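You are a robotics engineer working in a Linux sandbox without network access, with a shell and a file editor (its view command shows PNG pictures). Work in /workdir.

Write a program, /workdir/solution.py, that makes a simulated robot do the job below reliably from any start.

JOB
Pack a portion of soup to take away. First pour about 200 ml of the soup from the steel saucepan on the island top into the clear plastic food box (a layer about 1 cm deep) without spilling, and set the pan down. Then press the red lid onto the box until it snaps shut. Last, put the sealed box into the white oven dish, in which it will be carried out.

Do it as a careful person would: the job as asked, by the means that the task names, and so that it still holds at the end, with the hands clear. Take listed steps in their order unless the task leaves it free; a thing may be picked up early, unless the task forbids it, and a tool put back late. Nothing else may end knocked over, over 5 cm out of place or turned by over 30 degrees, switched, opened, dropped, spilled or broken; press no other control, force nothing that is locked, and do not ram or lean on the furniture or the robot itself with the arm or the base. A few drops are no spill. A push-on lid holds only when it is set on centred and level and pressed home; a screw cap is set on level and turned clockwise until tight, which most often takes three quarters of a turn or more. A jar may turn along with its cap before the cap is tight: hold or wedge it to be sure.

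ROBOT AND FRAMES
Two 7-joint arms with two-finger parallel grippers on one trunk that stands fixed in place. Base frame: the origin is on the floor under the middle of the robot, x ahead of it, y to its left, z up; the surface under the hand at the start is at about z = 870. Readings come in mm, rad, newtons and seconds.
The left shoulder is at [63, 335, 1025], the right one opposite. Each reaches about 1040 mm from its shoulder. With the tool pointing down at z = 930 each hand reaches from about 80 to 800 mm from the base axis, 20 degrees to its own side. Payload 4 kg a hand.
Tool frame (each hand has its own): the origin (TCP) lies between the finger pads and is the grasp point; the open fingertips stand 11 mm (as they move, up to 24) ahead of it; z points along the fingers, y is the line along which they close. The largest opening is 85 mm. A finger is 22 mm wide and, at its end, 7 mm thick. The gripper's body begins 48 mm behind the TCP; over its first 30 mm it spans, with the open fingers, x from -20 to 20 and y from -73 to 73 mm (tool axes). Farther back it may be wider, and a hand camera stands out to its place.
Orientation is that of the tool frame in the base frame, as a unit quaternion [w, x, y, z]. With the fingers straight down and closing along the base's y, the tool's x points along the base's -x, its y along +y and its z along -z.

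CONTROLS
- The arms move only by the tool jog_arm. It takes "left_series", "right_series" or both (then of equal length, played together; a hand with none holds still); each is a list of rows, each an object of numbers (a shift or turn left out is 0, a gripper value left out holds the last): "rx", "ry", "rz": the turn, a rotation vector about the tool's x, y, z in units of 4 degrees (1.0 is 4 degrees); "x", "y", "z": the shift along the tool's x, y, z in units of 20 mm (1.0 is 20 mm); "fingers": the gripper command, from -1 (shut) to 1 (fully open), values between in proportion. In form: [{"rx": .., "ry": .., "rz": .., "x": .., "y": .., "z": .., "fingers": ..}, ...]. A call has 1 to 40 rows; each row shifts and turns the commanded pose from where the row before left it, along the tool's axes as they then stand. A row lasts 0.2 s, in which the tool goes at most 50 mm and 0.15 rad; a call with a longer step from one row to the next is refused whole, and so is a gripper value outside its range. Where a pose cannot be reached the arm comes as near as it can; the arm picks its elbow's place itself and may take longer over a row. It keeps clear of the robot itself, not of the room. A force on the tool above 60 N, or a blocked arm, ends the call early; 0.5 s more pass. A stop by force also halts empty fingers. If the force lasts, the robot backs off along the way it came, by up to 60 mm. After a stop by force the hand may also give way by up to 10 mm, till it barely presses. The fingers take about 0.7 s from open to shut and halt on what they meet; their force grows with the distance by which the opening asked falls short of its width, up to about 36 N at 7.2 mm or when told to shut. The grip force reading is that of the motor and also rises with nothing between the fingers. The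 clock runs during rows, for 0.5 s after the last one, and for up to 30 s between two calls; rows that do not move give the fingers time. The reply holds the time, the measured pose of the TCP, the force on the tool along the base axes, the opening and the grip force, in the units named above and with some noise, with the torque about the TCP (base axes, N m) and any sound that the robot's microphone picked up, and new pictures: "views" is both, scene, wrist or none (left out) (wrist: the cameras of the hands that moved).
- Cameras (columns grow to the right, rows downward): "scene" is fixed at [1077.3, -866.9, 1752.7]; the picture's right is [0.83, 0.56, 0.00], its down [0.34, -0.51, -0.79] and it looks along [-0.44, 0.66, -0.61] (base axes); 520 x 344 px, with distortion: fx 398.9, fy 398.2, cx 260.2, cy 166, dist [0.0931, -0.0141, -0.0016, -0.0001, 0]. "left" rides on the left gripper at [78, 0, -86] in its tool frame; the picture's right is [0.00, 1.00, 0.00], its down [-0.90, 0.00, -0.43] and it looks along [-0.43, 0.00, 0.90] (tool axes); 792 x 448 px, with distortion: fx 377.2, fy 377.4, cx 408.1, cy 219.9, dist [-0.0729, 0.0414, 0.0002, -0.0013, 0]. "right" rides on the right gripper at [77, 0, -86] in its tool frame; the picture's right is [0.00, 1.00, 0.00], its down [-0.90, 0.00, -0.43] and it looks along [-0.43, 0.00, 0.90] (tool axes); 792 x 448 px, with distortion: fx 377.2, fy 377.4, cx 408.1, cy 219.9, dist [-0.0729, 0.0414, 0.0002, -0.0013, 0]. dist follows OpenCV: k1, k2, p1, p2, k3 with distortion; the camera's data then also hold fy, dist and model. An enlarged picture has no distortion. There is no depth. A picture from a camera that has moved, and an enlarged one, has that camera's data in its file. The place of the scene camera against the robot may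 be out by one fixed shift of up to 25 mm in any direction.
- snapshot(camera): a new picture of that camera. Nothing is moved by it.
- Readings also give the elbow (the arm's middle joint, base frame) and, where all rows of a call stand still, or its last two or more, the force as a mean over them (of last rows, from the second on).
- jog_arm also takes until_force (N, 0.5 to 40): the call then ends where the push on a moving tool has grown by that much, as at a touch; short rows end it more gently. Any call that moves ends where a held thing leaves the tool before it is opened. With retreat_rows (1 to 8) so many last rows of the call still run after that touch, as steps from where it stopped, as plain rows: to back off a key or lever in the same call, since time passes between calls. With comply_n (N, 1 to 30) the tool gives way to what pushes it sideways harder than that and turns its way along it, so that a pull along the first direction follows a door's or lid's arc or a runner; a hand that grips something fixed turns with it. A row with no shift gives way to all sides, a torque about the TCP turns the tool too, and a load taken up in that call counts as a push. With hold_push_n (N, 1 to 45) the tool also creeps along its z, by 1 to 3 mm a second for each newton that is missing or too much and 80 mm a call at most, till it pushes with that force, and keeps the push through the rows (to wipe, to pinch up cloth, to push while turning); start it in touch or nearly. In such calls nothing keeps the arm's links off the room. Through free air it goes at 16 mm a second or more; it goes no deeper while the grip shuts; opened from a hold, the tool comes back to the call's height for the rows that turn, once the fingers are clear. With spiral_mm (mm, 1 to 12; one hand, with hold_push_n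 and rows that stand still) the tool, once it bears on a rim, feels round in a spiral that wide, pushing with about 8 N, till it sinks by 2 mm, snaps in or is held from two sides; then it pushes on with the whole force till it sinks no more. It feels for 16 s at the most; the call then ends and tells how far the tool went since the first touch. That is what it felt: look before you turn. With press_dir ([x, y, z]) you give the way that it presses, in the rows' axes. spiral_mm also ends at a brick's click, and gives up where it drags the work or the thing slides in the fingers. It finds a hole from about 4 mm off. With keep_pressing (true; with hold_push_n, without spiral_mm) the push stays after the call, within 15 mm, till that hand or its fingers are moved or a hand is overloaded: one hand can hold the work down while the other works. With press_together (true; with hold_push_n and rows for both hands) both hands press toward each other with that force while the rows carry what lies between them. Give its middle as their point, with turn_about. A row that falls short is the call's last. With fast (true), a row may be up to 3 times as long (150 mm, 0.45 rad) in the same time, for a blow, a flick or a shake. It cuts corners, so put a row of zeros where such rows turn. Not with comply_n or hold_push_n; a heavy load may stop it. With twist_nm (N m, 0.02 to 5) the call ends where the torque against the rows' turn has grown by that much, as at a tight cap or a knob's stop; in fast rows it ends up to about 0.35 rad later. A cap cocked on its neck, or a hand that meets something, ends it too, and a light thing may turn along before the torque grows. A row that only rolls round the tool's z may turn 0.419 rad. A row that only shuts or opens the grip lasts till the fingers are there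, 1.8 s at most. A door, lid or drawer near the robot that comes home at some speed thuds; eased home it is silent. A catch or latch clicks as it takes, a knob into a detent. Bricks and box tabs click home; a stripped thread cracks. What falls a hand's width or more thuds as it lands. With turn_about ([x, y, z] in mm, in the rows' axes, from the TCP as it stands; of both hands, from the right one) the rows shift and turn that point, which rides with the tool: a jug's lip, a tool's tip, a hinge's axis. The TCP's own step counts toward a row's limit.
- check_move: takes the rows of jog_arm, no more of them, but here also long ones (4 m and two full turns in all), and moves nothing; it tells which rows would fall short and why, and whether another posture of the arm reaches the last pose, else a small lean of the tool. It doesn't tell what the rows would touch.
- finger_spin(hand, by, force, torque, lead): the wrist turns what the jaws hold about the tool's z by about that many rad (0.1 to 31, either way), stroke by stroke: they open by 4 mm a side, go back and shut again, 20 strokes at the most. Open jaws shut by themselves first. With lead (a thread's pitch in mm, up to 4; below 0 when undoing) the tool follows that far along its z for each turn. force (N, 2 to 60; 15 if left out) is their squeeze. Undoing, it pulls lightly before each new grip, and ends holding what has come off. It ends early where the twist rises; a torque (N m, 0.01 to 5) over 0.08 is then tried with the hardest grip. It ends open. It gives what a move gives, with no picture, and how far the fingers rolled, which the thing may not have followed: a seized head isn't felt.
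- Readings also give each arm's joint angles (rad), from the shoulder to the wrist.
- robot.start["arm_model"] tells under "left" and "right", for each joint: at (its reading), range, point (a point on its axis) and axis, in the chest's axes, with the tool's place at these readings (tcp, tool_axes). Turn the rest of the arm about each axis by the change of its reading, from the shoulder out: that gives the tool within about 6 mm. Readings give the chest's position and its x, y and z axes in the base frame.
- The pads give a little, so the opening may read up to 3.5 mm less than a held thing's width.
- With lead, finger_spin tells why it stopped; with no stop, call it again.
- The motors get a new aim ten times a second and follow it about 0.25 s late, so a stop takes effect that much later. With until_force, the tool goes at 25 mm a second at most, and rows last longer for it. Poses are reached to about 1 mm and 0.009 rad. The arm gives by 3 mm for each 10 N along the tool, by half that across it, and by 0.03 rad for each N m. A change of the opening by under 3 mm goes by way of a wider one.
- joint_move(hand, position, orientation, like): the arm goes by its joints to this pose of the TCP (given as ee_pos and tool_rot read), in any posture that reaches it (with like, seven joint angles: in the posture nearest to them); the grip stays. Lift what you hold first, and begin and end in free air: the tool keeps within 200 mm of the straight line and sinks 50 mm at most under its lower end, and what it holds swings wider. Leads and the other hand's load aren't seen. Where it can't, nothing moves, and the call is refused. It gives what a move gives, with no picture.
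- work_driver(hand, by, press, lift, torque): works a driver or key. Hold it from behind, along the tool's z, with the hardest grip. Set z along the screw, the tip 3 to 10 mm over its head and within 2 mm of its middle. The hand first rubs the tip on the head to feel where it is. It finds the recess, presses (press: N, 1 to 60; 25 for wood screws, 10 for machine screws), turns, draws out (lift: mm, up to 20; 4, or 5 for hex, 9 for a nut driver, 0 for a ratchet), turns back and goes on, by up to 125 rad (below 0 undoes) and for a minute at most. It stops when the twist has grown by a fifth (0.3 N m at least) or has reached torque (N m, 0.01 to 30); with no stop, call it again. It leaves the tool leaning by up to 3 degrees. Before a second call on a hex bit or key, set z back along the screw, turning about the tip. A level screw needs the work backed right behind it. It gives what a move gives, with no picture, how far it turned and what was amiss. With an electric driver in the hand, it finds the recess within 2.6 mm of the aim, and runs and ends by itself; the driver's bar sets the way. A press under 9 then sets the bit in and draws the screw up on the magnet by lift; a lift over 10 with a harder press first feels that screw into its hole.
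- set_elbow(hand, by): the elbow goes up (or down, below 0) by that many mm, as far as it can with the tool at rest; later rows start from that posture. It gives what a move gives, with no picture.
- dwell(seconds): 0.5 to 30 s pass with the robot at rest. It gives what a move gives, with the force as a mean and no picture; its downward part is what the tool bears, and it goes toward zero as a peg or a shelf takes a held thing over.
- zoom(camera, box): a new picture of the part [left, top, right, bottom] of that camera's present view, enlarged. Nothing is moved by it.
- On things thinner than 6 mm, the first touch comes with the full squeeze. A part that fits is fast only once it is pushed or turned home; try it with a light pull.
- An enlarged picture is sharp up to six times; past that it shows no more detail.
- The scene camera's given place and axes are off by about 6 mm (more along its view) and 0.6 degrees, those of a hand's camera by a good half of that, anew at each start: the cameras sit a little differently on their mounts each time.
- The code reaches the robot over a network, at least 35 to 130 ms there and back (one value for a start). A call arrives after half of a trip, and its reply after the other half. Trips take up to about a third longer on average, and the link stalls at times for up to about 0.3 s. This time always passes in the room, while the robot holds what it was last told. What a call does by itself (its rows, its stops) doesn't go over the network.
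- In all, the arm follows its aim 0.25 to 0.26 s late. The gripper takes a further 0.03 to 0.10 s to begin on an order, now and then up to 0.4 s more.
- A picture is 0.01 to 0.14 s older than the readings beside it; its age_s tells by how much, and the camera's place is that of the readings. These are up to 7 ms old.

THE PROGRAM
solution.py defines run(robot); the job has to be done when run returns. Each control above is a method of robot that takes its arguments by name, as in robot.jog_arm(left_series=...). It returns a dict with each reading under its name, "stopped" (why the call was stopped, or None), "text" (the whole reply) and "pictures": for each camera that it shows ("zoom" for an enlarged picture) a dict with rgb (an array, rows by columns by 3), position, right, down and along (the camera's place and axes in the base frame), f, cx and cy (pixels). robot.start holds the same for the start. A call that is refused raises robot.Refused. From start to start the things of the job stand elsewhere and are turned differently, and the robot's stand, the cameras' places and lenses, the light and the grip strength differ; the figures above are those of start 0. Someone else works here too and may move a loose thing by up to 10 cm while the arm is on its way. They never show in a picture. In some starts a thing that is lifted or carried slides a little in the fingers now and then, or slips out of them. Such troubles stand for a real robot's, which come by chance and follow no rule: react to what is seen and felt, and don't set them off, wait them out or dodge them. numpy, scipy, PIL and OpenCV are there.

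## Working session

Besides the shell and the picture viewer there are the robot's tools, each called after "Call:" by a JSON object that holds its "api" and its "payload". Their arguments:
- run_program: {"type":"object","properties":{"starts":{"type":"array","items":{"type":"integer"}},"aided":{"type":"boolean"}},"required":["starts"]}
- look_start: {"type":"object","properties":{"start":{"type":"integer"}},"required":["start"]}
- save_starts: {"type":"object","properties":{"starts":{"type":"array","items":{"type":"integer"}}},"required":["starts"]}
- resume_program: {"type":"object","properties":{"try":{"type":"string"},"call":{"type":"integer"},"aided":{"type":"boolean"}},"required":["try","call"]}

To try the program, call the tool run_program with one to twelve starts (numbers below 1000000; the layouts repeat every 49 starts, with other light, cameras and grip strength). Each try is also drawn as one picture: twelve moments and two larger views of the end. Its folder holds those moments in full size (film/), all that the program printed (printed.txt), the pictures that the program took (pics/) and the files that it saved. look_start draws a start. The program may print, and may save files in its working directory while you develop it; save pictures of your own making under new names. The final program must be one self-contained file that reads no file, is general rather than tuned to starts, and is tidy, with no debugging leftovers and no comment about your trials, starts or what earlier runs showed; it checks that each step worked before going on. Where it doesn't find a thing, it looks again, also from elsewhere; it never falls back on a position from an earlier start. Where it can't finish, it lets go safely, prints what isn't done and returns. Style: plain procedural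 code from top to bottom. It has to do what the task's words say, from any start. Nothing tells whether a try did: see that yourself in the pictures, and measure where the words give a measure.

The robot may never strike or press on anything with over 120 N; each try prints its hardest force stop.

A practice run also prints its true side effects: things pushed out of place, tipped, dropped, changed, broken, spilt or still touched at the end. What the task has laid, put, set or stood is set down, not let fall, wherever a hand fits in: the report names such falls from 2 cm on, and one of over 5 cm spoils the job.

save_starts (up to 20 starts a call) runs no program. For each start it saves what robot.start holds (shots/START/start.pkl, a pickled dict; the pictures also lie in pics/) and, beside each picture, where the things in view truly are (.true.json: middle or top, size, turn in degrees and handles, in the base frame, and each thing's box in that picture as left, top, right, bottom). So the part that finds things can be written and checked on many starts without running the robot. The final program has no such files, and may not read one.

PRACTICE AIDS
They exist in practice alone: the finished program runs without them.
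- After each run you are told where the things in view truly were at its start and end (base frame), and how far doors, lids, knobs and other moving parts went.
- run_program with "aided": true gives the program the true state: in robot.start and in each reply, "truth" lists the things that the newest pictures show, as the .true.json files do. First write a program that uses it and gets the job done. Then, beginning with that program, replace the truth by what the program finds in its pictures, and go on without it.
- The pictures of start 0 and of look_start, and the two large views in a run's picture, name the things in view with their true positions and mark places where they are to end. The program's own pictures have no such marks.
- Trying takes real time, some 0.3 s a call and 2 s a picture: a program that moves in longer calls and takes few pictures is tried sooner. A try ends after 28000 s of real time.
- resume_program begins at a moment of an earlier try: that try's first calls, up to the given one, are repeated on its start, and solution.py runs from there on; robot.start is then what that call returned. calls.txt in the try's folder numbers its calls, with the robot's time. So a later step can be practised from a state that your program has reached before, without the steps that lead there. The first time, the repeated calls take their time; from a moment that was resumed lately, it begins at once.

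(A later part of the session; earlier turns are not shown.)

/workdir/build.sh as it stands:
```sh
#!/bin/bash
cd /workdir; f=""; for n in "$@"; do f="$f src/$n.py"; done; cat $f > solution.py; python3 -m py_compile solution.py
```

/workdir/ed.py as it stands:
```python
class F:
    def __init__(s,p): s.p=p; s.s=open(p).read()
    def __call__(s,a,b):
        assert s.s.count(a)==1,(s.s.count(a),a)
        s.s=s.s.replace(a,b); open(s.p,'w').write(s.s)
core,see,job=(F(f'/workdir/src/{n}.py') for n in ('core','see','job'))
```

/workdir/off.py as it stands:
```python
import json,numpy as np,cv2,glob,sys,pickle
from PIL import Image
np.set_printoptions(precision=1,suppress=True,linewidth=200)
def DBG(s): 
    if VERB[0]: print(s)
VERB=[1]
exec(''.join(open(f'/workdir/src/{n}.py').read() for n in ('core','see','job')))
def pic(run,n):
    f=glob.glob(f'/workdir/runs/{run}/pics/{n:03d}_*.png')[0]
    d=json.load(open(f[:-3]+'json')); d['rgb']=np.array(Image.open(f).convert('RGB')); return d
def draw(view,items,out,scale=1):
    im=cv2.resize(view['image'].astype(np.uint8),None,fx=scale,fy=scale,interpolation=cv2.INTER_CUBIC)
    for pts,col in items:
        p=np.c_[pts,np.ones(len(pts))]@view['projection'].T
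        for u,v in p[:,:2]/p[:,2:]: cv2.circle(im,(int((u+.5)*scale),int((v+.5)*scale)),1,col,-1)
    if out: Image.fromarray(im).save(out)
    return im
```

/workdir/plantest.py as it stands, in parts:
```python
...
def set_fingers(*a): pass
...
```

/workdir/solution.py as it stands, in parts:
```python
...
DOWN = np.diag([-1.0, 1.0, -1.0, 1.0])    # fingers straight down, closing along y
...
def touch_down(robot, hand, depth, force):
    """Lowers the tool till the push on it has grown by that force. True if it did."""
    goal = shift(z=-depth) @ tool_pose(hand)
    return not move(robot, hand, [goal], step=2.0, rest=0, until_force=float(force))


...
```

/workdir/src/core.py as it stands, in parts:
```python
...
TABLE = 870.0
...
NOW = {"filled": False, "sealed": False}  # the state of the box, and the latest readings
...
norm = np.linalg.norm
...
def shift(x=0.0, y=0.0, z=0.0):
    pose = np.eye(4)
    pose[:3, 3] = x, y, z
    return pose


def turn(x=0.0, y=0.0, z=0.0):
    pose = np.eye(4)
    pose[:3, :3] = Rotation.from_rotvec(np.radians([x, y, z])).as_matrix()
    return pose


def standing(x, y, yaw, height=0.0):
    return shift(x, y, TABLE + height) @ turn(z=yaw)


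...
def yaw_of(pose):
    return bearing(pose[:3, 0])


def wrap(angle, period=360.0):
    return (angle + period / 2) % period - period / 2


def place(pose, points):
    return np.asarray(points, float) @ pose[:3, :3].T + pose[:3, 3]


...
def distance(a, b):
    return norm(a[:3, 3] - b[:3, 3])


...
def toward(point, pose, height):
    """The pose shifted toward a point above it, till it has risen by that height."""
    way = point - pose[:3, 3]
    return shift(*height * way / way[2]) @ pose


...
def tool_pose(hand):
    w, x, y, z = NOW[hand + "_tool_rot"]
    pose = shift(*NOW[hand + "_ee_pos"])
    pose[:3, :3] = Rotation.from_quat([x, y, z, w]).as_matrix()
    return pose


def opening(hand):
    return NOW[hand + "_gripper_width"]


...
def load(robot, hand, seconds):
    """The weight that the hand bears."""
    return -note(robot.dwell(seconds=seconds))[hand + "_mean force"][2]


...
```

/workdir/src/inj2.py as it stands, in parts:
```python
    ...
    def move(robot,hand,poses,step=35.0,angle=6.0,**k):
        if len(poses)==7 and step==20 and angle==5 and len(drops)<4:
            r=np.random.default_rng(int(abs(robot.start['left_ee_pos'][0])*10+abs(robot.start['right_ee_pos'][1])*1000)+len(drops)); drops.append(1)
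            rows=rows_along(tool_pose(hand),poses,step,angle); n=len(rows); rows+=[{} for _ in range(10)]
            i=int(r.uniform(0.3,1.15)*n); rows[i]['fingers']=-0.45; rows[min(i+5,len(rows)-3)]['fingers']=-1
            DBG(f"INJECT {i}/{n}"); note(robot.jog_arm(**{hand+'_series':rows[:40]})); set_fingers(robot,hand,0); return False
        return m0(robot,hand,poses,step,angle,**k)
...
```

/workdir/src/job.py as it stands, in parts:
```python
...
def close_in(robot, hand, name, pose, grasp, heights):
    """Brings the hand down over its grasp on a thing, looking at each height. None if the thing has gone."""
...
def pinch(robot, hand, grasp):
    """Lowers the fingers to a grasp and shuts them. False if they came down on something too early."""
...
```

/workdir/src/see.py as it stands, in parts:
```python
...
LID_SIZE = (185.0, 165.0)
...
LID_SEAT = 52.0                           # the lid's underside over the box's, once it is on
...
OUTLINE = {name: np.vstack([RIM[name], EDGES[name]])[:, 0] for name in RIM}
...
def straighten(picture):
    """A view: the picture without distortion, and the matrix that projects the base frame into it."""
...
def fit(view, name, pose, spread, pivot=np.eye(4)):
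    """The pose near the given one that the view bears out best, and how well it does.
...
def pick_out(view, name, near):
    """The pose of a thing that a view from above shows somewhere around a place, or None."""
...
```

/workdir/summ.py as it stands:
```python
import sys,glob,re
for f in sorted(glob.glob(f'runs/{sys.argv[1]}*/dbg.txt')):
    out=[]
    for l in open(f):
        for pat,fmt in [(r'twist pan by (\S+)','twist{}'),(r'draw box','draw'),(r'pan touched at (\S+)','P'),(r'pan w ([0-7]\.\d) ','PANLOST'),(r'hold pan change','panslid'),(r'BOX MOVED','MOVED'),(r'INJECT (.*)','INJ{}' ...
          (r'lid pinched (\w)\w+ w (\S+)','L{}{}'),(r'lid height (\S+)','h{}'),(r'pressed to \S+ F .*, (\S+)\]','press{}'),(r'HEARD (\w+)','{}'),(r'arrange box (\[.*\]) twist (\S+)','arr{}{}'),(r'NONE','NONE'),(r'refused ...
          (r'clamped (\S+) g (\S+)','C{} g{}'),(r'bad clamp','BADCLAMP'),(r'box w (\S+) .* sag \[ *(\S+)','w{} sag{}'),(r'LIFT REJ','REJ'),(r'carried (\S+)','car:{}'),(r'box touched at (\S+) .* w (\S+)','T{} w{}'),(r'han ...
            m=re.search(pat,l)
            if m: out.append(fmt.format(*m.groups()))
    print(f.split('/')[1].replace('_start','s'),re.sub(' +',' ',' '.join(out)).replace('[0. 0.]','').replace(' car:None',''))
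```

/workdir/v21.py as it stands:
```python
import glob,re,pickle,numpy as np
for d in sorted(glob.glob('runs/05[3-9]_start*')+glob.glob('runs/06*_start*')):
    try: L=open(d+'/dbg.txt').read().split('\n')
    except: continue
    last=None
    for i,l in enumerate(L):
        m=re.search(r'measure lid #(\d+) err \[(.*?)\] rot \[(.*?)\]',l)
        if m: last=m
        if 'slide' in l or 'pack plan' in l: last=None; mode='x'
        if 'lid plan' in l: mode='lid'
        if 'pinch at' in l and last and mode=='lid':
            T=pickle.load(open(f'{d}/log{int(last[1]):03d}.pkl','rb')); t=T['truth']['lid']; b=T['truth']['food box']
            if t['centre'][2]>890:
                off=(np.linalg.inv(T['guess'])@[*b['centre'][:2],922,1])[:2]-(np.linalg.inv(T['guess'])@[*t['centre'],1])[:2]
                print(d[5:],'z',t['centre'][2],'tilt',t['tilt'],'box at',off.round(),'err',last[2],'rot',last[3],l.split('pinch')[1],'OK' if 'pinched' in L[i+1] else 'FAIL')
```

```bash
cd /workdir; export MALLOC_TRIM_THRESHOLD_=1000000000 MALLOC_MMAP_THRESHOLD_=1000000000 OMP_NUM_THREADS=1 OPENBLAS_NUM_THREADS=1
python3 - <<'E'
from ed import *
see('''    """The fitted lid, or one that is propped up on one side if that fits clearly better."""
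    raised = toward(view["eye"], lid, TABLE + (80 if NOW["sealed"] else 35) - lid[2, 3])
    fits = [fit(view, "lid", raised @ turn(*tilt), [4, 4, 5, 4, 4, 3]) for tilt in ((20, 0), (-20, 0), (0, 20), (0, -20))]
    propped = max(fits, key=lambda found: found[1])
    return propped if propped[1] > quality + 0.07 else (lid, quality)
''','''    """The fitted lid, or one that is propped up on one side if that fits better. A level one is the likelier."""
    raised = toward(view["eye"], shift(*lid[:3, 3]), TABLE + (80 if NOW["sealed"] else 35) - lid[2, 3])
    fits = [fit(view, "lid", raised @ turn(z=yaw_of(lid) + twist) @ turn(*tilt), [4, 4, 5, 4, 4, 3])
            for twist in (0, 90) for tilt in ((18, 0), (-18, 0), (0, 18), (0, -18))]
    propped = fit(view, "lid", max(fits, key=lambda found: found[1])[0], [3, 3, 3, 3, 3, 2])
    return propped if propped[1] > quality + (0.07 if lid[2, 2] > 0.985 else 0) else (lid, quality)
''')
job('''def plan_lid(lid, box):
    """The hand, the lid and the box with their y toward the pinch, the grasp and the first posture.

    A lid that lies askew on the box is not pinched where it overhangs, for that would tip it off.
    """
''','''def awkwardness(lid, box):
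    """How badly the ridge at the lid's +y side lends itself to a pinch.

    Right beside the box there is no room for the fingers. A lid that has slipped onto the box rocks
    if it is pinched on its high side, and tips off if it is pinched far out over the rim.
    """
    spot = place(lid, [0, LID_SIZE[1] / 2, 0])
    missed = sum(norm(spot - miss) < 70 for miss in MISSES)
    overhang = -(inv(lid) @ box @ shift(z=LID_SEAT))[1, 3]
    if lid[2, 3] < TABLE + 20:
        return missed + (norm((place(box, OUTLINE["box"]) - spot)[:, :2], axis=1).min() < 60)
    if lid[2, 2] > 0.97 and abs(overhang) > 28:
        return missed + 2.5 * (overhang > 0)
    return missed + 0.7 * (lid[2, 1] > 0.02)


def plan_lid(lid, box):
    """The hand, the lid and the box with their y toward the pinch, the grasp and the first posture."""
''')
job('''                    overhangs = distance(start, box) < 150 and (inv(start) @ seat)[1, 3] < -15
                    costs.append(abs(lean) / 40 + abs(wrap(yaw_of(seat) - yaw_of(start))) / 900 + overhangs)
''','''                    costs.append(abs(lean) / 40 + abs(wrap(yaw_of(seat) - yaw_of(start))) / 900 + awkwardness(start, box))
''')
job('''    lid = close_in(robot, hand, "lid", lid, grasp, (150, 70))
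    seated = None
    if lid is not None and pinch(robot, hand, lid @ grasp) and 9 < opening(hand) < 15:
        DBG(f"lid pinched True w {opening(hand)} {NOW['stopped']}")
''','''    MISSES.append((lid @ grasp)[:3, 3])
    lid, seated = close_in(robot, hand, "lid", lid, grasp, (150, 70)), None
    if lid is not None and pinch(robot, hand, lid @ grasp) and 9 < opening(hand) < 15:
        DBG(f"lid pinched True w {opening(hand)} {NOW['stopped']}")
        MISSES.clear()
''')
job('''            return set_fingers(robot, hand, 0) < 32
''','''            return set_fingers(robot, hand, 0) < 32
''')
job('''        move(robot, hand, [shift(z=1.5) @ tool_pose(hand)])
    set_fingers(robot, hand, 34)
''','''        move(robot, hand, [shift(z=1.5) @ tool_pose(hand)])
    DBG(f"  letting go at w {opening(hand)} F {NOW[hand + '_contact_force']}")
    set_fingers(robot, hand, 34)
''')
core('''inv = np.linalg.inv
''','''MISSES = []                               # the spots where pinches on the lid have failed
inv = np.linalg.inv
''')
E
cat > v23.py <<'E'
exec(open('off.py').read()); VERB[0]=0
import time
seen=set()
fs=sorted(glob.glob(f'runs/05[78]_start*/log*.pkl'))
for f in fs[int(sys.argv[1])::2]:
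    L=pickle.load(open(f,'rb'))
    if L['tag']=='pick lid' and 'lid' in L['seen'] and L['camera']!='scene':
        T=L['truth']['lid']; b=L['truth']['food box']
        key=(f[:17],tuple(T['centre']),tuple(np.round(np.array(L['pic']['position'])/30)))
        if key in seen: continue
        seen.add(key); t0=time.time(); NOW.update(L['now'])
        p=pick_out(straighten(L['pic']),'lid',shift(*T['centre']))
        if p is None: print(f[5:],np.array(T['centre']),T['tilt'],'NONE'); continue
        c=place(p,[0,0,8.5])-T['centre']; tilt=np.degrees(np.arccos(p[2,2])); dy=wrap(yaw_of(p)-T['yaw'],180); s=''
        if not NOW['sealed'] and T['centre'][2]>890:
            box=standing(*b['centre'][:2],b['yaw'])
            try:
                h,st,en,g,j=plan_lid(p,box); s=f"{h} side tilt {np.degrees(np.arcsin(st[2,1])):.0f} overhang {-(inv(st)@box@shift(z=52))[1,3]:.0f} lean {g[2,0]:.1f}"
            except RuntimeError: s='INFEASIBLE'
        if s or abs(c[2])>8 or abs(tilt-T['tilt'])>4 or abs(dy)>3: print(f[5:],NOW['sealed'],np.array(T['centre']),T['tilt'],'err',c,f'{tilt-T["tilt"]:.0f} {dy:.0f}',s,flush=True)
E
python3 v23.py 0 > /tmp/a & python3 v23.py 1 > /tmp/b; wait; cat /tmp/a /tmp/b | sort
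```

```text
057_start152/log039.pkl False [860. -16. 942.] 3 err [ 4.   1.8 -5. ] -1 -0 INFEASIBLE
057_start157/log024.pkl False [464. 100. 934.] 8 err [ 5.3 -1.4 -0.1] -1 1 left side tilt 6 overhang -52 lean 0.0
057_start157/log025.pkl False [464. 100. 934.] 8 err [ 3.8 -3.3 -0.8] -1 1 left side tilt 6 overhang -53 lean 0.0
057_start157/log028.pkl False [398. 132. 909.] 24 err [ 2.3 -2.3  1.1] 1 -0 left side tilt 25 overhang -129 lean 0.0
057_start157/log029.pkl False [398. 132. 909.] 24 err [ 2.5 -2.2  0.8] 1 -0 left side tilt 25 overhang -129 lean 0.0
057_start162/log018.pkl False [423. -83. 938.] 6 err [ 1.5 -5.2 -7.3] -1 0 right side tilt -3 overhang 1 lean 0.0
057_start162/log019.pkl False [423. -83. 938.] 6 err [-1.6  0.6 -3. ] -1 0 right side tilt -3 overhang 0 lean 0.0
057_start162/log023.pkl False [423. -64. 937.] 7 err [-0.8  0.8 -2.2] -1 1 right side tilt -4 overhang 9 lean 0.0
057_start176/log025.pkl False [ 494. -112.  937.] 7 err [ 3.   1.7 -1.5] -4 0 right side tilt -3 overhang 28 lean 0.0
057_start176/log026.pkl False [ 494. -112.  937.] 7 err [ 2.6  0.9 -1.6] -3 1 left side tilt 4 overhang -28 lean 0.0
058_start196/log024.pkl False [431. 104. 910.] 23 err [-3.8  1.1 -0.3] 0 0 left side tilt -23 overhang 141 lean 0.0
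058_start196/log025.pkl False [431. 104. 910.] 23 err [-3.6  3.5  1.1] 1 -0 left side tilt -24 overhang 141 lean 0.0
058_start196/log028.pkl False [428.  92. 912.] 24 err [-4.   2.9  0.1] 1 -0 left side tilt -25 overhang 135 lean 0.0
058_start196/log031.pkl False [415.  91. 909.] 22 err [-3.9  3.5  0.3] 0 -1 right side tilt -22 overhang 148 lean 0.0
058_start198/log019.pkl False [399. -51. 933.] 9 err [-3.6 -0.1  0.9] 1 0 right side tilt 9 overhang -53 lean 0.0
058_start198/log022.pkl False [ 422. -146.  933.] 9 err [ 2.1 -2.6 -5.4] 2 0 right side tilt 5 overhang -40 lean 0.0
058_start198/log023.pkl False [ 422. -146.  933.] 9 err [ 1.1 -1.2  1.3] 5 -1 right side tilt 4 overhang -37 lean 0.0
058_start198/log026.pkl False [ 460. -209.  911.] 24 err [-0.3 -2.7  1.4] -0 1 right side tilt -24 overhang 131 lean 0.0
058_start198/log027.pkl False [ 460. -209.  911.] 24 err [-1.5 -2.4  3.2] -0 1 right side tilt -24 overhang 130 lean 0.0
058_start198/log030.pkl False [ 458. -208.  911.] 24 err [-1.5 -2.5  3.3] -0 0 right side tilt -24 overhang 131 lean 0.0
058_start199/log017.pkl False [528.  28. 938.] 6 err [ 2.5  0.8 -6. ] -6 -0 right side tilt -0 overhang -6 lean 0.0
058_start199/log018.pkl False [528.  28. 938.] 6 err [ 2.4 -0.4 -4.9] -1 -0 left side tilt -3 overhang 5 lean 0.3
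058_start199/log021.pkl False [526.  26. 934.] 4 err [ 2.3 -0.4 -2. ] -0 -0 right side tilt 0 overhang -3 lean 0.0
058_start199/log024.pkl False [529.  30. 938.] 6 err [ 2.8 -1.  -5.7] -1 -0 left side tilt -3 overhang 4 lean 0.3
058_start199/log027.pkl False [535.  26. 938.] 6 err [ 2.2 -0.9 -4.5] -0 -0 left side tilt -4 overhang 8 lean 0.3
058_start199/log030.pkl False [526.  23. 938.] 6 err [ 2.4 -0.5 -3.8] -1 -0 right side tilt -3 overhang -1 lean 0.0
058_start199/log033.pkl False [526.  23. 938.] 6 err [ 2.   0.1 -3.7] -1 0 right side tilt -3 overhang 1 lean 0.0
058_start200/log019.pkl False [ 451. -190.  915.] 23 err [ 3.3  0.7 -3.3] -0 0 right side tilt -22 overhang 109 lean 0.0
058_start200/log022.pkl False [ 453. -201.  913.] 22 err [ 3.8  0.7 -3.9] 0 1 right side tilt -22 overhang 123 lean 0.0
058_start204/log019.pkl False [494. -96. 936.] 8 err [ 0.2  2.6 -3.7] -4 1 left side tilt -2 overhang -25 lean 0.3
058_start204/log020.pkl False [494. -96. 936.] 8 err [ 0.8  0.5 -2. ] -2 -0 right side tilt -4 overhang 23 lean 0.0
058_start204/log023.pkl False [496. -95. 936.] 8 err [-0.   2.8 -0.4] -5 -2 left side tilt -2 overhang -5 lean 0.3
058_start204/log026.pkl False [ 493. -100.  936.] 8 err [ 0.3  0.8 -1.9] -4 -1 right side tilt -2 overhang 13 lean 0.0
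058_start204/log029.pkl False [ 500. -104.  935.] 8 err [ 1.1 -0.  -1.4] -2 -0 right side tilt -4 overhang 24 lean 0.0
058_start206/log027.pkl False [487. 124. 933.] 9 err [ 4.  -2.6  0.2] 0 -0 left side tilt 7 overhang -45 lean 0.0
058_start206/log028.pkl False [487. 124. 933.] 9 err [ 3.5 -3.5 -0.2] -2 -0 left side tilt 6 overhang -46 lean 0.0
058_start206/log031.pkl False [504.  91. 933.] 5 err [ 3.7 -3.  -0.4] -1 0 left side tilt 4 overhang -43 lean 0.0
058_start206/log034.pkl False [547.  57. 939.] 11 err [-1.5 -1.7 -3.6] -4 0 left side tilt 0 overhang -43 lean 0.0
058_start206/log037.pkl False [549.  59. 939.] 11 err [ 6.  -3.7 -6.9] 1 0 left side tilt 10 overhang -50 lean 0.0
058_start206/log040.pkl False [547.  60. 935.] 8 err [ 6.2 -3.4 -0.9] 1 0 left side tilt 8 overhang -47 lean 0.0
058_start208/log024.pkl False [435. 213. 912.] 22 err [ 2.8 -0.1  5.4] -0 1 left side tilt -0 overhang 5 lean -0.3
058_start208/log025.pkl False [435. 213. 912.] 22 err [2.2 0.1 3.6] 1 -0 left side tilt 0 overhang 3 lean -0.3
058_start208/log028.pkl False [452. 207. 914.] 23 err [2.5 0.1 2.2] 1 0 left side tilt 0 overhang -3 lean -0.3
058_start208/log031.pkl [608. 117. 913.] 25 NONE
058_start208/log033.pkl False [608. 117. 913.] 25 err [ 3.2 -1.6  4.5] -0 0 left side tilt 25 overhang -108 lean 0.3
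058_start211/log018.pkl False [411.  92. 909.] 22 err [1.8 3.  7.6] -0 0 left side tilt -22 overhang 171 lean 0.3
058_start211/log019.pkl False [411.  92. 909.] 22 err [1.1 4.  7.3] 1 0 left side tilt -23 overhang 170 lean 0.3
058_start211/log027.pkl False [ 417. -109.  942.] 8 err [ 3.6  0.2 -6.9] -4 -1 right side tilt 1 overhang 9 lean 0.0
058_start211/log028.pkl False [ 417. -109.  942.] 8 err [-5.9 -0.7 -8.7] -2 1 right side tilt -4 overhang 17 lean 0.0
058_start211/log031.pkl False [ 409. -113.  942.] 9 err [-6.1 -1.4 -8.3] -4 1 right side tilt -4 overhang 26 lean 0.0
058_start211/log034.pkl False [ 391. -115.  941.] 10 err [-7.  -1.7 -6.8] -3 1 right side tilt 5 overhang -45 lean 0.0
058_start211/log037.pkl False [ 389. -113.  941.] 10 err [-7.3 -1.2 -7.1] -2 0 right side tilt 5 overhang -46 lean 0.0
058_start211/log040.pkl False [ 402. -106.  937.] 7 err [-6.5 -1.1 -4.6] -2 1 right side tilt 4 overhang -31 lean 0.0
058_start211/log043.pkl False [ 400. -106.  937.] 7 err [-6.9 -2.4 -4.4] -3 1 right side tilt 4 overhang -33 lean 0.0
058_start211/log046.pkl False [ 399. -108.  937.] 7 err [-6.9 -1.6 -4.5] -2 0 right side tilt 4 overhang -34 lean 0.0
058_start211/log049.pkl False [ 444. -108.  938.] 6 err [-5.4 -1.3 -6. ] 0 -1 right side tilt -6 overhang 2 lean 0.0
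058_start211/log052.pkl False [ 442. -112.  939.] 6 err [-6.6 -0.9 -6.3] -0 0 right side tilt -4 overhang -3 lean 0.0
058_start213/log019.pkl False [643.  91. 919.] 21 err [ 5.3  3.7 -3. ] 2 -0 left side tilt -13 overhang 51 lean 0.3
058_start213/log021.pkl False [643.  91. 919.] 21 err [ 5.3  3.6 -4.6] 2 -0 left side tilt -13 overhang 51 lean 0.3
058_start213/log024.pkl False [638. 117. 914.] 20 err [ 4.4  3.  -2. ] 1 1 left side tilt -16 overhang 100 lean 0.3
058_start213/log028.pkl False [624. 122. 913.] 25 err [ 3.8  4.5 -2.1] 1 -0 left side tilt -26 overhang 122 lean 0.0
058_start213/log031.pkl False [643. 108. 914.] 21 err [ 4.9  3.8 -0.6] 1 1 left side tilt -6 overhang 29 lean 0.3
```

```bash
cd /workdir; python3 - <<'E'
from ed import *
job('touch_down(robot, hand, 35, 1.5)','touch_down(robot, hand, 40, 1.5)')
job('''    return [spot @ turn(z=flip) @ turn(y=lean) @ DOWN for spot in spots for flip in (0, 180) for lean in (0, 30, -30)]
''','''    return [spot @ shift(z=4) @ turn(z=flip) @ turn(y=lean) @ DOWN
            for spot in spots for flip in (0, 180) for lean in (0, 30, -30)]
''')
E
grep -n "def wall_grasps" -A4 src/job_v10.py; grep -n "def pinch" -A6 src/job_v10.py; ./build.sh core see job aid inj2; python3 -m py_compile solution.py
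```

```text
112:def wall_grasps(spots):
113-    """Pinches on a thin wall, at spots on its rim whose x runs along it. The hand may lean along the wall."""
114-    return [spot @ turn(z=flip) @ turn(y=lean) @ shift(z=8) @ DOWN for spot in spots for flip in (0, 180) for lean in (0, 30, -30)]
115-
116-
102:def pinch(robot, hand, grasp):
103-    """Lowers the fingers to a grasp and shuts them. False if they came down on something too early."""
104-    if move(robot, hand, [shift(z=30) @ grasp], step=20):
105-        touch_down(robot, hand, 44, 1.5)
106-        DBG(f"pinch at {tool_pose(hand)[2, 3] - grasp[2, 3]:.1f}")
107-        if tool_pose(hand)[2, 3] < grasp[2, 3] + 14:
108-            return set_fingers(robot, hand, 0) < 32
```

Call:
{"api": "run_program", "payload": {"starts": [196,209,211,213,157,215,219,222,227,232], "aided": true}}

```text
start 196: the program ran to its end; ended at 355 s after 157 calls; force stops 0; side effects: none; picture: runs/059_start196/film.png
truly, at the start (base frame, mm): saucepan middle [480.0, -446.0, 919.0], turned -134.0 degrees; food box middle [522.0, -12.0, 900.0], turned -88.0 degrees; oven dish middle [909.0, 31.0, 900.0], turned -129.0 degrees; lid middle [390.0, 270.0, 883.0], turned 180.0 degrees
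truly, at the end (base frame, mm): saucepan middle [564.0, -457.0, 919.0], turned -74.0 degrees; food box middle [510.0, -22.0, 900.0], turned -88.0 degrees; oven dish middle [909.0, 31.0, 900.0], turned -129.0 degrees
Poured about 197 ml of soup, by weight.
cpu 15.580906860999999

start 209: the program ran to its end; ended at 449 s after 195 calls; force stops 0; side effects: none; picture: runs/059_start209/film.png
truly, at the start (base frame, mm): saucepan middle [417.0, -298.0, 919.0], turned 95.0 degrees; food box middle [375.0, 27.0, 900.0], turned -101.0 degrees; oven dish middle [856.0, 42.0, 900.0], turned -1.0 degrees; lid middle [340.0, 270.0, 883.0], turned 180.0 degrees
truly, at the end (base frame, mm): saucepan middle [400.0, -280.0, 919.0], turned 114.0 degrees; food box middle [361.0, 17.0, 900.0], turned -99.0 degrees; oven dish middle [856.0, 42.0, 900.0], turned -1.0 degrees
Poured about 207 ml of soup, by weight.
cpu 20.316532155999997

start 211: the program ran to its end; ended at 456 s after 212 calls; force stops 0; side effects: none; picture: runs/059_start211/film.png
truly, at the start (base frame, mm): saucepan middle [463.0, -551.0, 919.0], turned -98.0 degrees; food box middle [430.0, -104.0, 900.0], turned 113.0 degrees; oven dish middle [898.0, 113.0, 900.0], turned 149.0 degrees; lid middle [390.0, 220.0, 883.0], turned 180.0 degrees
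truly, at the end (base frame, mm): saucepan middle [458.0, -554.0, 919.0], turned -99.0 degrees; food box middle [438.0, -88.0, 900.0], turned 113.0 degrees; oven dish middle [898.0, 113.0, 900.0], turned 149.0 degrees
Poured about 187 ml of soup, by weight.
cpu 19.807440492999998

start 213: the program ran to its end; ended at 398 s after 188 calls; force stops 0; side effects: none; picture: runs/059_start213/film.png
truly, at the start (base frame, mm): saucepan middle [565.0, -394.0, 919.0], turned -83.0 degrees; food box middle [546.0, 9.0, 900.0], turned 7.0 degrees; oven dish middle [832.0, 306.0, 900.0], turned 175.0 degrees; lid middle [340.0, 270.0, 883.0], turned 180.0 degrees
truly, at the end (base frame, mm): saucepan middle [588.0, -380.0, 919.0], turned -64.0 degrees; food box middle [536.0, 22.0, 900.0], turned 9.0 degrees; oven dish middle [832.0, 306.0, 900.0], turned 175.0 degrees
Poured about 191 ml of soup, by weight.
cpu 17.814774213

start 157: the program ran to its end; ended at 501 s after 250 calls; force stops 0; side effects: none; picture: runs/059_start157/film.png
truly, at the start (base frame, mm): saucepan middle [532.0, -401.0, 919.0], turned -54.0 degrees; food box middle [499.0, 44.0, 900.0], turned 79.0 degrees; oven dish middle [974.0, 101.0, 900.0], turned 6.0 degrees; lid middle [440.0, 270.0, 883.0], turned 180.0 degrees
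truly, at the end (base frame, mm): saucepan middle [524.0, -398.0, 919.0], turned -54.0 degrees; food box middle [488.0, 34.0, 900.0], turned 80.0 degrees; oven dish middle [974.0, 101.0, 900.0], turned 6.0 degrees
Poured about 201 ml of soup, by weight.
cpu 20.05039225

start 215: the program ran to its end; ended at 350 s after 159 calls; force stops 0; side effects: none; picture: runs/059_start215/film.png
truly, at the start (base frame, mm): saucepan middle [411.0, -301.0, 919.0], turned -97.0 degrees; food box middle [408.0, 30.0, 900.0], turned -15.0 degrees; oven dish middle [852.0, 193.0, 900.0], turned 104.0 degrees; lid middle [390.0, 270.0, 883.0], turned 180.0 degrees
truly, at the end (base frame, mm): saucepan middle [462.0, -281.0, 919.0], turned -55.0 degrees; food box middle [401.0, 50.0, 900.0], turned -14.0 degrees; oven dish middle [852.0, 193.0, 900.0], turned 104.0 degrees
Poured about 190 ml of soup, by weight.
cpu 16.503851924

start 219: the program ran to its end; ended at 404 s after 190 calls; force stops 0; side effects: none; picture: runs/059_start219/film.png
truly, at the start (base frame, mm): saucepan middle [375.0, -612.0, 919.0], turned -106.0 degrees; food box middle [398.0, -288.0, 900.0], turned 30.0 degrees; oven dish middle [799.0, -135.0, 900.0], turned -25.0 degrees; lid middle [340.0, 270.0, 883.0], turned 180.0 degrees
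truly, at the end (base frame, mm): saucepan middle [397.0, -621.0, 919.0], turned -87.0 degrees; food box middle [415.0, -293.0, 900.0], turned 30.0 degrees; oven dish middle [799.0, -135.0, 900.0], turned -25.0 degrees; lid middle [415.0, -293.0, 929.0], turned -150.0 degrees
Poured about 197 ml of soup, by weight.
cpu 21.900658957

start 222: the program ran to its end; ended at 412 s after 188 calls; force stops 0; side effects: none; picture: runs/059_start222/film.png
truly, at the start (base frame, mm): saucepan middle [604.0, -289.0, 919.0], turned -5.0 degrees; food box middle [502.0, -2.0, 900.0], turned 159.0 degrees; oven dish middle [910.0, 286.0, 900.0], turned -124.0 degrees; lid middle [390.0, 270.0, 883.0], turned 180.0 degrees
truly, at the end (base frame, mm): saucepan middle [563.0, -350.0, 919.0], turned -58.0 degrees; food box middle [494.0, 15.0, 900.0], turned 159.0 degrees; oven dish middle [910.0, 286.0, 900.0], turned -124.0 degrees
Poured about 196 ml of soup, by weight.
cpu 20.560394836

start 227: the program ran to its end; ended at 458 s after 198 calls; force stops 0; side effects: none; picture: runs/059_start227/film.png
truly, at the start (base frame, mm): saucepan middle [503.0, -477.0, 919.0], turned -19.0 degrees; food box middle [489.0, 19.0, 900.0], turned 123.0 degrees; oven dish middle [833.0, -136.0, 900.0], turned -170.0 degrees; lid middle [390.0, 270.0, 883.0], turned 180.0 degrees
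truly, at the end (base frame, mm): saucepan middle [458.0, -521.0, 919.0], turned -61.0 degrees; food box middle [483.0, 1.0, 900.0], turned 123.0 degrees; oven dish middle [833.0, -136.0, 900.0], turned -170.0 degrees
Poured about 191 ml of soup, by weight.
cpu 21.238976389

start 232: the program ran to its end; ended at 435 s after 195 calls; force stops 0; side effects: none; picture: runs/059_start232/film.png
truly, at the start (base frame, mm): saucepan middle [621.0, -551.0, 919.0], turned -103.0 degrees; food box middle [485.0, -10.0, 900.0], turned -171.0 degrees; oven dish middle [796.0, 234.0, 900.0], turned -119.0 degrees; lid middle [340.0, 270.0, 883.0], turned 180.0 degrees
truly, at the end (base frame, mm): saucepan middle [566.0, -500.0, 919.0], turned -159.0 degrees; food box middle [500.0, -23.0, 900.0], turned -171.0 degrees; oven dish middle [796.0, 234.0, 900.0], turned -119.0 degrees
Poured about 198 ml of soup, by weight.
cpu 19.90731201
```

```bash
cd /workdir; for f in core see job; do cp src/$f.py src/${f}_v13.py; done; python3 summ.py 059; python3 v21.py | grep ^059; python3 strip.py; cp solution.py sol_v13.py; wc solution.py; cat strip.py
```

```text
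059s157 twist-20 p-10.4 P dose 2.07 p-1.5 LT11.9 INJ25/23 p-1.8 LT12.1 INJ24/23 press34.7 p0.8 LT11.8 INJ6/9 press33.2 p2.9 press32.3 p0.5 LT12.0 INJ26/39 press33.7 p6.8 LT12.1 h52.9 snap press13.1
059s196 P dose 2.03 p-2.9 LT12.1 INJ18/29 p-3.2 LT12.0 INJ17/18 p7.6 LT12.0 INJ10/18 p-3.2 LT12.3 INJ8/18 p-3.9 LT12.1 h53.5 snap press13.4
059s209 P panslid P dose 2.13 p-2.9 LT11.9 INJ9/23 p-6.4 LT12.0 INJ30/30 p-4.9 LT11.8 INJ11/17 p-8.3 LT12.2 INJ6/17 p-1.7 LT11.9 h52.7 snap press16.8
059s211 P dose 1.93 p-4.8 LT12.0 INJ11/24 p-5.0 LT12.2 INJ15/17 press37.4 p7.0 p0.8 LT12.1 INJ7/14 press40.3 p4.3 LT11.9 INJ3/9 p5.6 LT11.9 h53.0 snap press15.5
059s213 P dose 1.97 p-1.9 LT11.8 INJ23/23 p-4.7 p-1.8 LT11.8 INJ10/12 p17.9 p-0.9 LT11.6 INJ37/41 p-0.1 LT12.0 INJ6/11 p-1.7 LT12.4 h54.0 snap press14.4
059s215 P dose 1.96 p-5.6 LT12.0 INJ17/17 p-4.5 LT11.9 INJ10/12 p-6.0 LT12.2 INJ8/12 p-4.4 LT11.8 INJ13/12 p-3.4 LT12.0 h52.8 snap press15.3
059s219 P dose 2.03 p-2.8 LT11.8 INJ21/41 p-4.2 LT12.2 INJ22/23 p0.0 LT11.9 INJ5/14 p0.7 LT12.0 INJ25/39 p-5.6 LT12.2 p1.2 LT11.8 h53.8 snap press15.3
059s222 twist-80 p-11.2 P dose 2.02 p-4.9 LT12.3 INJ14/23 p-3.5 LT12.1 INJ9/18 p-3.6 p-2.9 LT12.3 INJ3/12 p-2.9 LT12.1 INJ7/12 p-3.3 LT12.0 h53.4 snap press16.4
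059s227 twist-100 p-9.8 P dose 1.97 p-2.9 LT11.9 INJ15/22 p-2.7 LT12.3 INJ6/21 p-2.5 LT12.2 INJ19/17 p4.7 LT12.2 INJ7/9 p-4.5 LT12.1 h52.5 snap press12.1
059s232 twist-60 p-10.0 P dose 2.04 p-3.8 LT11.8 INJ33/29 p-7.3 p-2.8 LT12.0 INJ23/41 p-4.7 LT11.7 INJ17/23 p-3.5 LT11.9 INJ4/12 p-3.2 LT12.1 h53.1 snap press14.3
059_start157 z 934.0 tilt 4 box at [-10.  -0.] err -2.9 -1.2 -0.8 rot 0.1 4.7 0.   at 0.8 OK
059_start157 z 938.0 tilt 6 box at [-14.   2.] err -2.1 -0.1 -4.3 rot  3.1  5.3 -0.1  at 2.9 FAIL
059_start157 z 934.0 tilt 4 box at [15.  1.] err  4.6  0.2 -0.6 rot  0.1 -5.7  0.8  at 0.5 OK
059_start157 z 941.0 tilt 5 box at [-11. -12.] err -2.3 -2.1 -6.1 rot -1.9  3.3  1.   at 6.8 OK
059_start196 z 909.0 tilt 22 box at [  13. -146.] err -8.5 -3.1  4.8 rot -22.1  -4.6   1.   at -3.2 OK
059_start196 z 909.0 tilt 22 box at [   7. -146.] err -15.2  -7.5  -4.  rot -23.4  -4.7   1.5  at 7.6 OK
059_start196 z 909.0 tilt 22 box at [ -10. -151.] err -3.6 -2.1  2.6 rot -21.6   1.1  -0.6  at -3.2 OK
059_start196 z 909.0 tilt 22 box at [   1. -145.] err -7.2 -3.2  3.9 rot -22.2  -2.9  -0.3  at -3.9 OK
059_start209 z 909.0 tilt 22 box at [ -46. -166.] err -1.4  4.8  3.4 rot -22.3  -0.4   0.3  at -6.4 OK
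059_start209 z 913.0 tilt 24 box at [-16. 118.] err  4.1 -3.7  0.8 rot 24.7  1.5 -0.   at -4.9 OK
059_start209 z 911.0 tilt 22 box at [-40. 128.] err  2.9 -6.   5.2 rot 23.   3.1  0.   at -8.3 OK
059_start209 z 909.0 tilt 22 box at [-42. 151.] err  3.3 -3.5 -0.3 rot 21.6 -0.5  1.2  at -1.7 OK
059_start211 z 941.0 tilt 9 box at [ -9. -17.] err -15.3  -0.2  -6.8 rot -6.5  5.9  0.8  at 7.0 FAIL
059_start211 z 935.0 tilt 8 box at [27. 38.] err -6.8  3.2 -1.5 rot  5.8 -3.9  0.4  at 0.8 OK
059_start211 z 937.0 tilt 6 box at [-10. -17.] err  9.9 -3.5 -5.4 rot -4.7  4.2  0.2  at 4.3 OK
059_start211 z 936.0 tilt 6 box at [ -9. -18.] err 11.8 -3.1 -5.3 rot -5.7  4.5 -0.2  at 5.6 OK
059_start213 z 914.0 tilt 21 box at [ -88. -101.] err -0.1 -1.7 -0.8 rot -18.   11.4   1.5  at -4.7 FAIL
059_start213 z 913.0 tilt 24 box at [ -57. -117.] err -1.4 -2.3  0.2 rot -23.8   0.9   2.1  at -1.8 OK
059_start213 z 909.0 tilt 22 box at [ -34. -139.] err  2.3 -1.5  1.7 rot -21.8  -0.3   0.5  at 17.9 FAIL
059_start213 z 909.0 tilt 22 box at [ 34. 138.] err -0.6 -0.1  0.9 rot 21.9 -0.4  0.2  at -0.9 OK
059_start213 z 919.0 tilt 23 box at [-107.  -42.] err -1.7  0.4 -1.8 rot -8.5 21.9  2.2  at -0.1 OK
059_start213 z 920.0 tilt 23 box at [-93. -58.] err -1.3 -0.  -2.4 rot -11.8  21.3   2.1  at -1.7 OK
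059_start215 z 912.0 tilt 24 box at [ -47. -123.] err -3.4 -1.8  4.9 rot -24.8  -0.7   1.8  at -4.5 OK
059_start215 z 909.0 tilt 22 box at [ -19. -136.] err -2.2 -0.9  6.3 rot -22.7  -1.5   0.8  at -6.0 OK
059_start215 z 911.0 tilt 24 box at [ -24. -124.] err -2.9 -1.2  5.3 rot -25.2  -1.    0.2  at -4.4 OK
059_start215 z 912.0 tilt 25 box at [ -27. -119.] err -3.6 -0.4  4.  rot -26.3  -1.6   0.1  at -3.4 OK
059_start219 z 931.0 tilt 10 box at [61. 62.] err 5.4 0.3 1.6 rot  6.5 -4.5  0.   at 0.0 OK
059_start219 z 934.0 tilt 8 box at [-66. -11.] err -3.1 -0.4 -0.1 rot -4.7  7.1  0.3  at 0.7 OK
059_start219 z 914.0 tilt 21 box at [ 77. 107.] err  2.6 -1.6  4.7 rot  17.1 -11.    0.3  at -5.6 OK
059_start219 z 923.0 tilt 34 box at [ 10. -72.] err  4.4 -3.5  1.7 rot -34.7   1.4  -1.   at 1.2 OK
059_start222 z 909.0 tilt 22 box at [  52. -146.] err  1.6 -4.   5.  rot -23.6   0.8   0.7  at -3.5 OK
059_start222 z 912.0 tilt 22 box at [  24. -125.] err  0.1 -4.7  4.4 rot -23.6  -4.3  -0.5  at -3.6 FAIL
059_start222 z 912.0 tilt 25 box at [   2. -112.] err  0.  -3.6  5.4 rot -26.6  -0.5   0.5  at -2.9 OK
059_start222 z 913.0 tilt 25 box at [   5. -110.] err -0.3 -4.9  3.8 rot -26.8   0.2   1.2  at -2.9 OK
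059_start222 z 911.0 tilt 24 box at [   1. -125.] err -0.4 -4.4  5.3 rot -25.2  -1.5   1.1  at -3.3 OK
059_start227 z 938.0 tilt 6 box at [-24.  -2.] err -0.4  0.  -4.2 rot -4.2  5.5  0.4  at 4.7 OK
059_start227 z 913.0 tilt 23 box at [ 24. 119.] err -2.8  0.9  2.8 rot 22.7 -3.8  0.7  at -4.5 OK
059_start232 z 913.0 tilt 21 box at [  72. -114.] err  1.6 -0.3  4.4 rot -20.4  -5.   -1.8  at -7.3 FAIL
059_start232 z 913.0 tilt 24 box at [-49. 119.] err -2.4 -0.1  2.8 rot 23.3  1.   1.   at -2.8 OK
059_start232 z 914.0 tilt 21 box at [121.  38.] err  3.7 -0.1  3.8 rot   2.1 -21.4  -0.7  at -4.7 OK
059_start232 z 921.0 tilt 25 box at [ 87. -51.] err  1.6 -1.2  2.3 rot -17.6 -17.7  -2.2  at -3.5 OK
059_start232 z 920.0 tilt 24 box at [ 89. -54.] err  2.1 -0.9  3.1 rot -16.4 -16.8  -2.5  at -3.2 OK
1225 lines, longest 127
 1225  7934 59274 solution.py
import re,ast,sys
src=''.join(open(f'src/{n}.py').read() for n in ('core','see','job'))
out=''.join(l for l in src.splitlines(True) if not l.strip().startswith('DBG('))
out=out.replace('except robot.Refused as e:','except robot.Refused:')
ast.parse(out)
open(sys.argv[1] if len(sys.argv)>1 else 'solution.py','w').write(out)
# unused names
t=ast.parse(out)
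loads={n.id for n in ast.walk(t) if isinstance(n,ast.Name) and isinstance(n.ctx,ast.Load)}
for n in t.body:
    if isinstance(n,ast.FunctionDef):
        if n.name not in loads and n.name!='run': print('unused fn',n.name)
        st={x.id for x in ast.walk(n) if isinstance(x,ast.Name) and isinstance(x.ctx,ast.Store)}|{a.arg for a in n.args.args}
        ld={x.id for x in ast.walk(n) if isinstance(x,ast.Name) and isinstance(x.ctx,ast.Load)}
        for u in st-ld-{'_'}: print('unused',n.name,u)
    if isinstance(n,ast.Assign):
        for x in ast.walk(n):
            if isinstance(x,ast.Name) and isinstance(x.ctx,ast.Store) and x.id not in loads: print('unused const',x.id)
print(len(out.splitlines()),'lines, longest',max(map(len,out.splitlines())))
```

Call:
{"api": "run_program", "payload": {"starts": [300,304,308,312,316,320,324,328,332,336,340,344]}}

```text
start 300: the program ran to its end; ended at 573 s after 280 calls; force stops 0; side effects: none; picture: runs/060_start300/film.png
truly, at the start (base frame, mm): saucepan middle [505.0, -432.0, 919.0], turned 26.0 degrees; food box middle [496.0, 39.0, 900.0], turned -23.0 degrees; oven dish middle [849.0, 142.0, 900.0], turned -5.0 degrees; lid middle [390.0, 270.0, 883.0], turned 180.0 degrees
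truly, at the end (base frame, mm): saucepan middle [471.0, -531.0, 919.0], turned -68.0 degrees; food box middle [496.0, 39.0, 900.0], turned -23.0 degrees; oven dish middle [849.0, 142.0, 900.0], turned -5.0 degrees; lid middle [396.0, 324.0, 878.0], turned -146.0 degrees
Poured about 204 ml of soup, by weight.
Not done: sealing the box, putting the box into the dish (the lid did not snap shut).

start 304: the program ran to its end; ended at 418 s after 178 calls; force stops 0; side effects: none; picture: runs/060_start304/film.png
truly, at the start (base frame, mm): saucepan middle [532.0, -401.0, 919.0], turned -54.0 degrees; food box middle [499.0, 44.0, 900.0], turned 79.0 degrees; oven dish middle [974.0, 101.0, 900.0], turned 6.0 degrees; lid middle [440.0, 270.0, 883.0], turned 180.0 degrees
truly, at the end (base frame, mm): saucepan middle [524.0, -394.0, 919.0], turned -54.0 degrees; food box middle [1003.0, 105.0, 906.0], turned 95.0 degrees; oven dish middle [974.0, 101.0, 900.0], turned 6.0 degrees
Poured about 215 ml of soup, by weight.

start 308: the program ran to its end; ended at 391 s after 158 calls; force stops 0; side effects: none; picture: runs/060_start308/film.png
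truly, at the start (base frame, mm): saucepan middle [481.0, -392.0, 919.0], turned -36.0 degrees; food box middle [541.0, -50.0, 900.0], turned -114.0 degrees; oven dish middle [956.0, 104.0, 900.0], turned -131.0 degrees; lid middle [390.0, 270.0, 883.0], turned 180.0 degrees
truly, at the end (base frame, mm): saucepan middle [447.0, -429.0, 919.0], turned -72.0 degrees; food box middle [963.0, 105.0, 906.0], turned -131.0 degrees; oven dish middle [956.0, 104.0, 900.0], turned -131.0 degrees
Poured about 211 ml of soup, by weight.

start 312: the program ran to its end; ended at 368 s after 145 calls; force stops 0; side effects: none; picture: runs/060_start312/film.png
truly, at the start (base frame, mm): saucepan middle [502.0, -526.0, 919.0], turned 146.0 degrees; food box middle [342.0, -10.0, 900.0], turned -93.0 degrees; oven dish middle [752.0, -56.0, 900.0], turned -37.0 degrees; lid middle [340.0, 270.0, 883.0], turned 180.0 degrees
truly, at the end (base frame, mm): saucepan middle [503.0, -531.0, 919.0], turned 147.0 degrees; food box middle [759.0, -55.0, 906.0], turned 143.0 degrees; oven dish middle [752.0, -56.0, 900.0], turned -37.0 degrees
Poured about 197 ml of soup, by weight.

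start 316: the program ran to its end; ended at 404 s after 166 calls; force stops 0; side effects: none; picture: runs/060_start316/film.png
truly, at the start (base frame, mm): saucepan middle [636.0, -491.0, 919.0], turned -155.0 degrees; food box middle [681.0, -57.0, 900.0], turned 95.0 degrees; oven dish middle [881.0, 260.0, 900.0], turned -152.0 degrees; lid middle [390.0, 220.0, 883.0], turned 180.0 degrees
truly, at the end (base frame, mm): saucepan middle [641.0, -492.0, 919.0], turned -154.0 degrees; food box middle [861.0, 243.0, 906.0], turned -152.0 degrees; oven dish middle [881.0, 260.0, 900.0], turned -152.0 degrees
Poured about 203 ml of soup, by weight.

start 320: the program ran to its end; ended at 330 s after 140 calls; force stops 0; side effects: none; picture: runs/060_start320/film.png
truly, at the start (base frame, mm): saucepan middle [604.0, -289.0, 919.0], turned -5.0 degrees; food box middle [502.0, -2.0, 900.0], turned 159.0 degrees; oven dish middle [910.0, 286.0, 900.0], turned -124.0 degrees; lid middle [390.0, 270.0, 883.0], turned 180.0 degrees
truly, at the end (base frame, mm): saucepan middle [555.0, -347.0, 919.0], turned -61.0 degrees; food box middle [916.0, 283.0, 906.0], turned -124.0 degrees; oven dish middle [910.0, 286.0, 900.0], turned -124.0 degrees
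Poured about 186 ml of soup, by weight.

start 324: the program ran to its end; ended at 329 s after 138 calls; force stops 0; side effects: none; picture: runs/060_start324/film.png
truly, at the start (base frame, mm): saucepan middle [550.0, -429.0, 919.0], turned -63.0 degrees; food box middle [485.0, 31.0, 900.0], turned 174.0 degrees; oven dish middle [1009.0, 5.0, 900.0], turned 64.0 degrees; lid middle [440.0, 270.0, 883.0], turned 180.0 degrees
truly, at the end (base frame, mm): saucepan middle [516.0, -424.0, 919.0], turned -80.0 degrees; food box middle [1008.0, 6.0, 906.0], turned -116.0 degrees; oven dish middle [1002.0, 8.0, 900.0], turned 64.0 degrees
Poured about 188 ml of soup, by weight.

start 328: the program ran to its end; ended at 488 s after 213 calls; force stops 0; side effects: none; picture: runs/060_start328/film.png
truly, at the start (base frame, mm): saucepan middle [520.0, -585.0, 919.0], turned -93.0 degrees; food box middle [513.0, 54.0, 900.0], turned -105.0 degrees; oven dish middle [776.0, 57.0, 900.0], turned 77.0 degrees; lid middle [340.0, 270.0, 883.0], turned 180.0 degrees
truly, at the end (base frame, mm): saucepan middle [525.0, -573.0, 919.0], turned -89.0 degrees; food box middle [781.0, 89.0, 906.0], turned 167.0 degrees; oven dish middle [776.0, 57.0, 900.0], turned 77.0 degrees
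Poured about 204 ml of soup, by weight.

start 332: the program ran to its end; ended at 389 s after 161 calls; force stops 0; side effects: none; picture: runs/060_start332/film.png
truly, at the start (base frame, mm): saucepan middle [445.0, -297.0, 919.0], turned -90.0 degrees; food box middle [540.0, 100.0, 900.0], turned -51.0 degrees; oven dish middle [883.0, 255.0, 900.0], turned -147.0 degrees; lid middle [440.0, 320.0, 883.0], turned 180.0 degrees
truly, at the end (base frame, mm): saucepan middle [395.0, -154.0, 919.0], turned 134.0 degrees; food box middle [890.0, 253.0, 906.0], turned 32.0 degrees; oven dish middle [883.0, 255.0, 900.0], turned -147.0 degrees
Poured about 209 ml of soup, by weight.

start 336: the program ran to its end; ended at 457 s after 192 calls; force stops 0; side effects: none; picture: runs/060_start336/film.png
truly, at the start (base frame, mm): saucepan middle [549.0, -334.0, 919.0], turned 164.0 degrees; food box middle [395.0, -1.0, 900.0], turned 77.0 degrees; oven dish middle [810.0, 185.0, 900.0], turned -39.0 degrees; lid middle [390.0, 270.0, 883.0], turned 180.0 degrees
truly, at the end (base frame, mm): saucepan middle [570.0, -301.0, 919.0], turned 141.0 degrees; food box middle [835.0, 171.0, 906.0], turned -129.0 degrees; oven dish middle [810.0, 185.0, 900.0], turned -39.0 degrees
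Poured about 197 ml of soup, by weight.

start 340: the program ran to its end; ended at 425 s after 164 calls; force stops 0; side effects: none; picture: runs/060_start340/film.png
truly, at the start (base frame, mm): saucepan middle [491.0, -522.0, 919.0], turned -171.0 degrees; food box middle [405.0, -227.0, 900.0], turned -86.0 degrees; oven dish middle [860.0, -52.0, 900.0], turned 106.0 degrees; lid middle [390.0, 270.0, 883.0], turned 180.0 degrees
truly, at the end (base frame, mm): saucepan middle [526.0, -582.0, 919.0], turned -121.0 degrees; food box middle [865.0, -57.0, 906.0], turned 105.0 degrees; oven dish middle [860.0, -52.0, 900.0], turned 105.0 degrees
Poured about 185 ml of soup, by weight.

start 344: the program ran to its end; ended at 386 s after 164 calls; force stops 0; side effects: none; picture: runs/060_start344/film.png
truly, at the start (base frame, mm): saucepan middle [504.0, -523.0, 919.0], turned -65.0 degrees; food box middle [355.0, -144.0, 900.0], turned 74.0 degrees; oven dish middle [843.0, -1.0, 900.0], turned -54.0 degrees; lid middle [340.0, 220.0, 883.0], turned 180.0 degrees
truly, at the end (base frame, mm): saucepan middle [471.0, -522.0, 919.0], turned -91.0 degrees; food box middle [866.0, -22.0, 906.0], turned -144.0 degrees; oven dish middle [843.0, -1.0, 900.0], turned -54.0 degrees
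Poured about 205 ml of soup, by weight.
```

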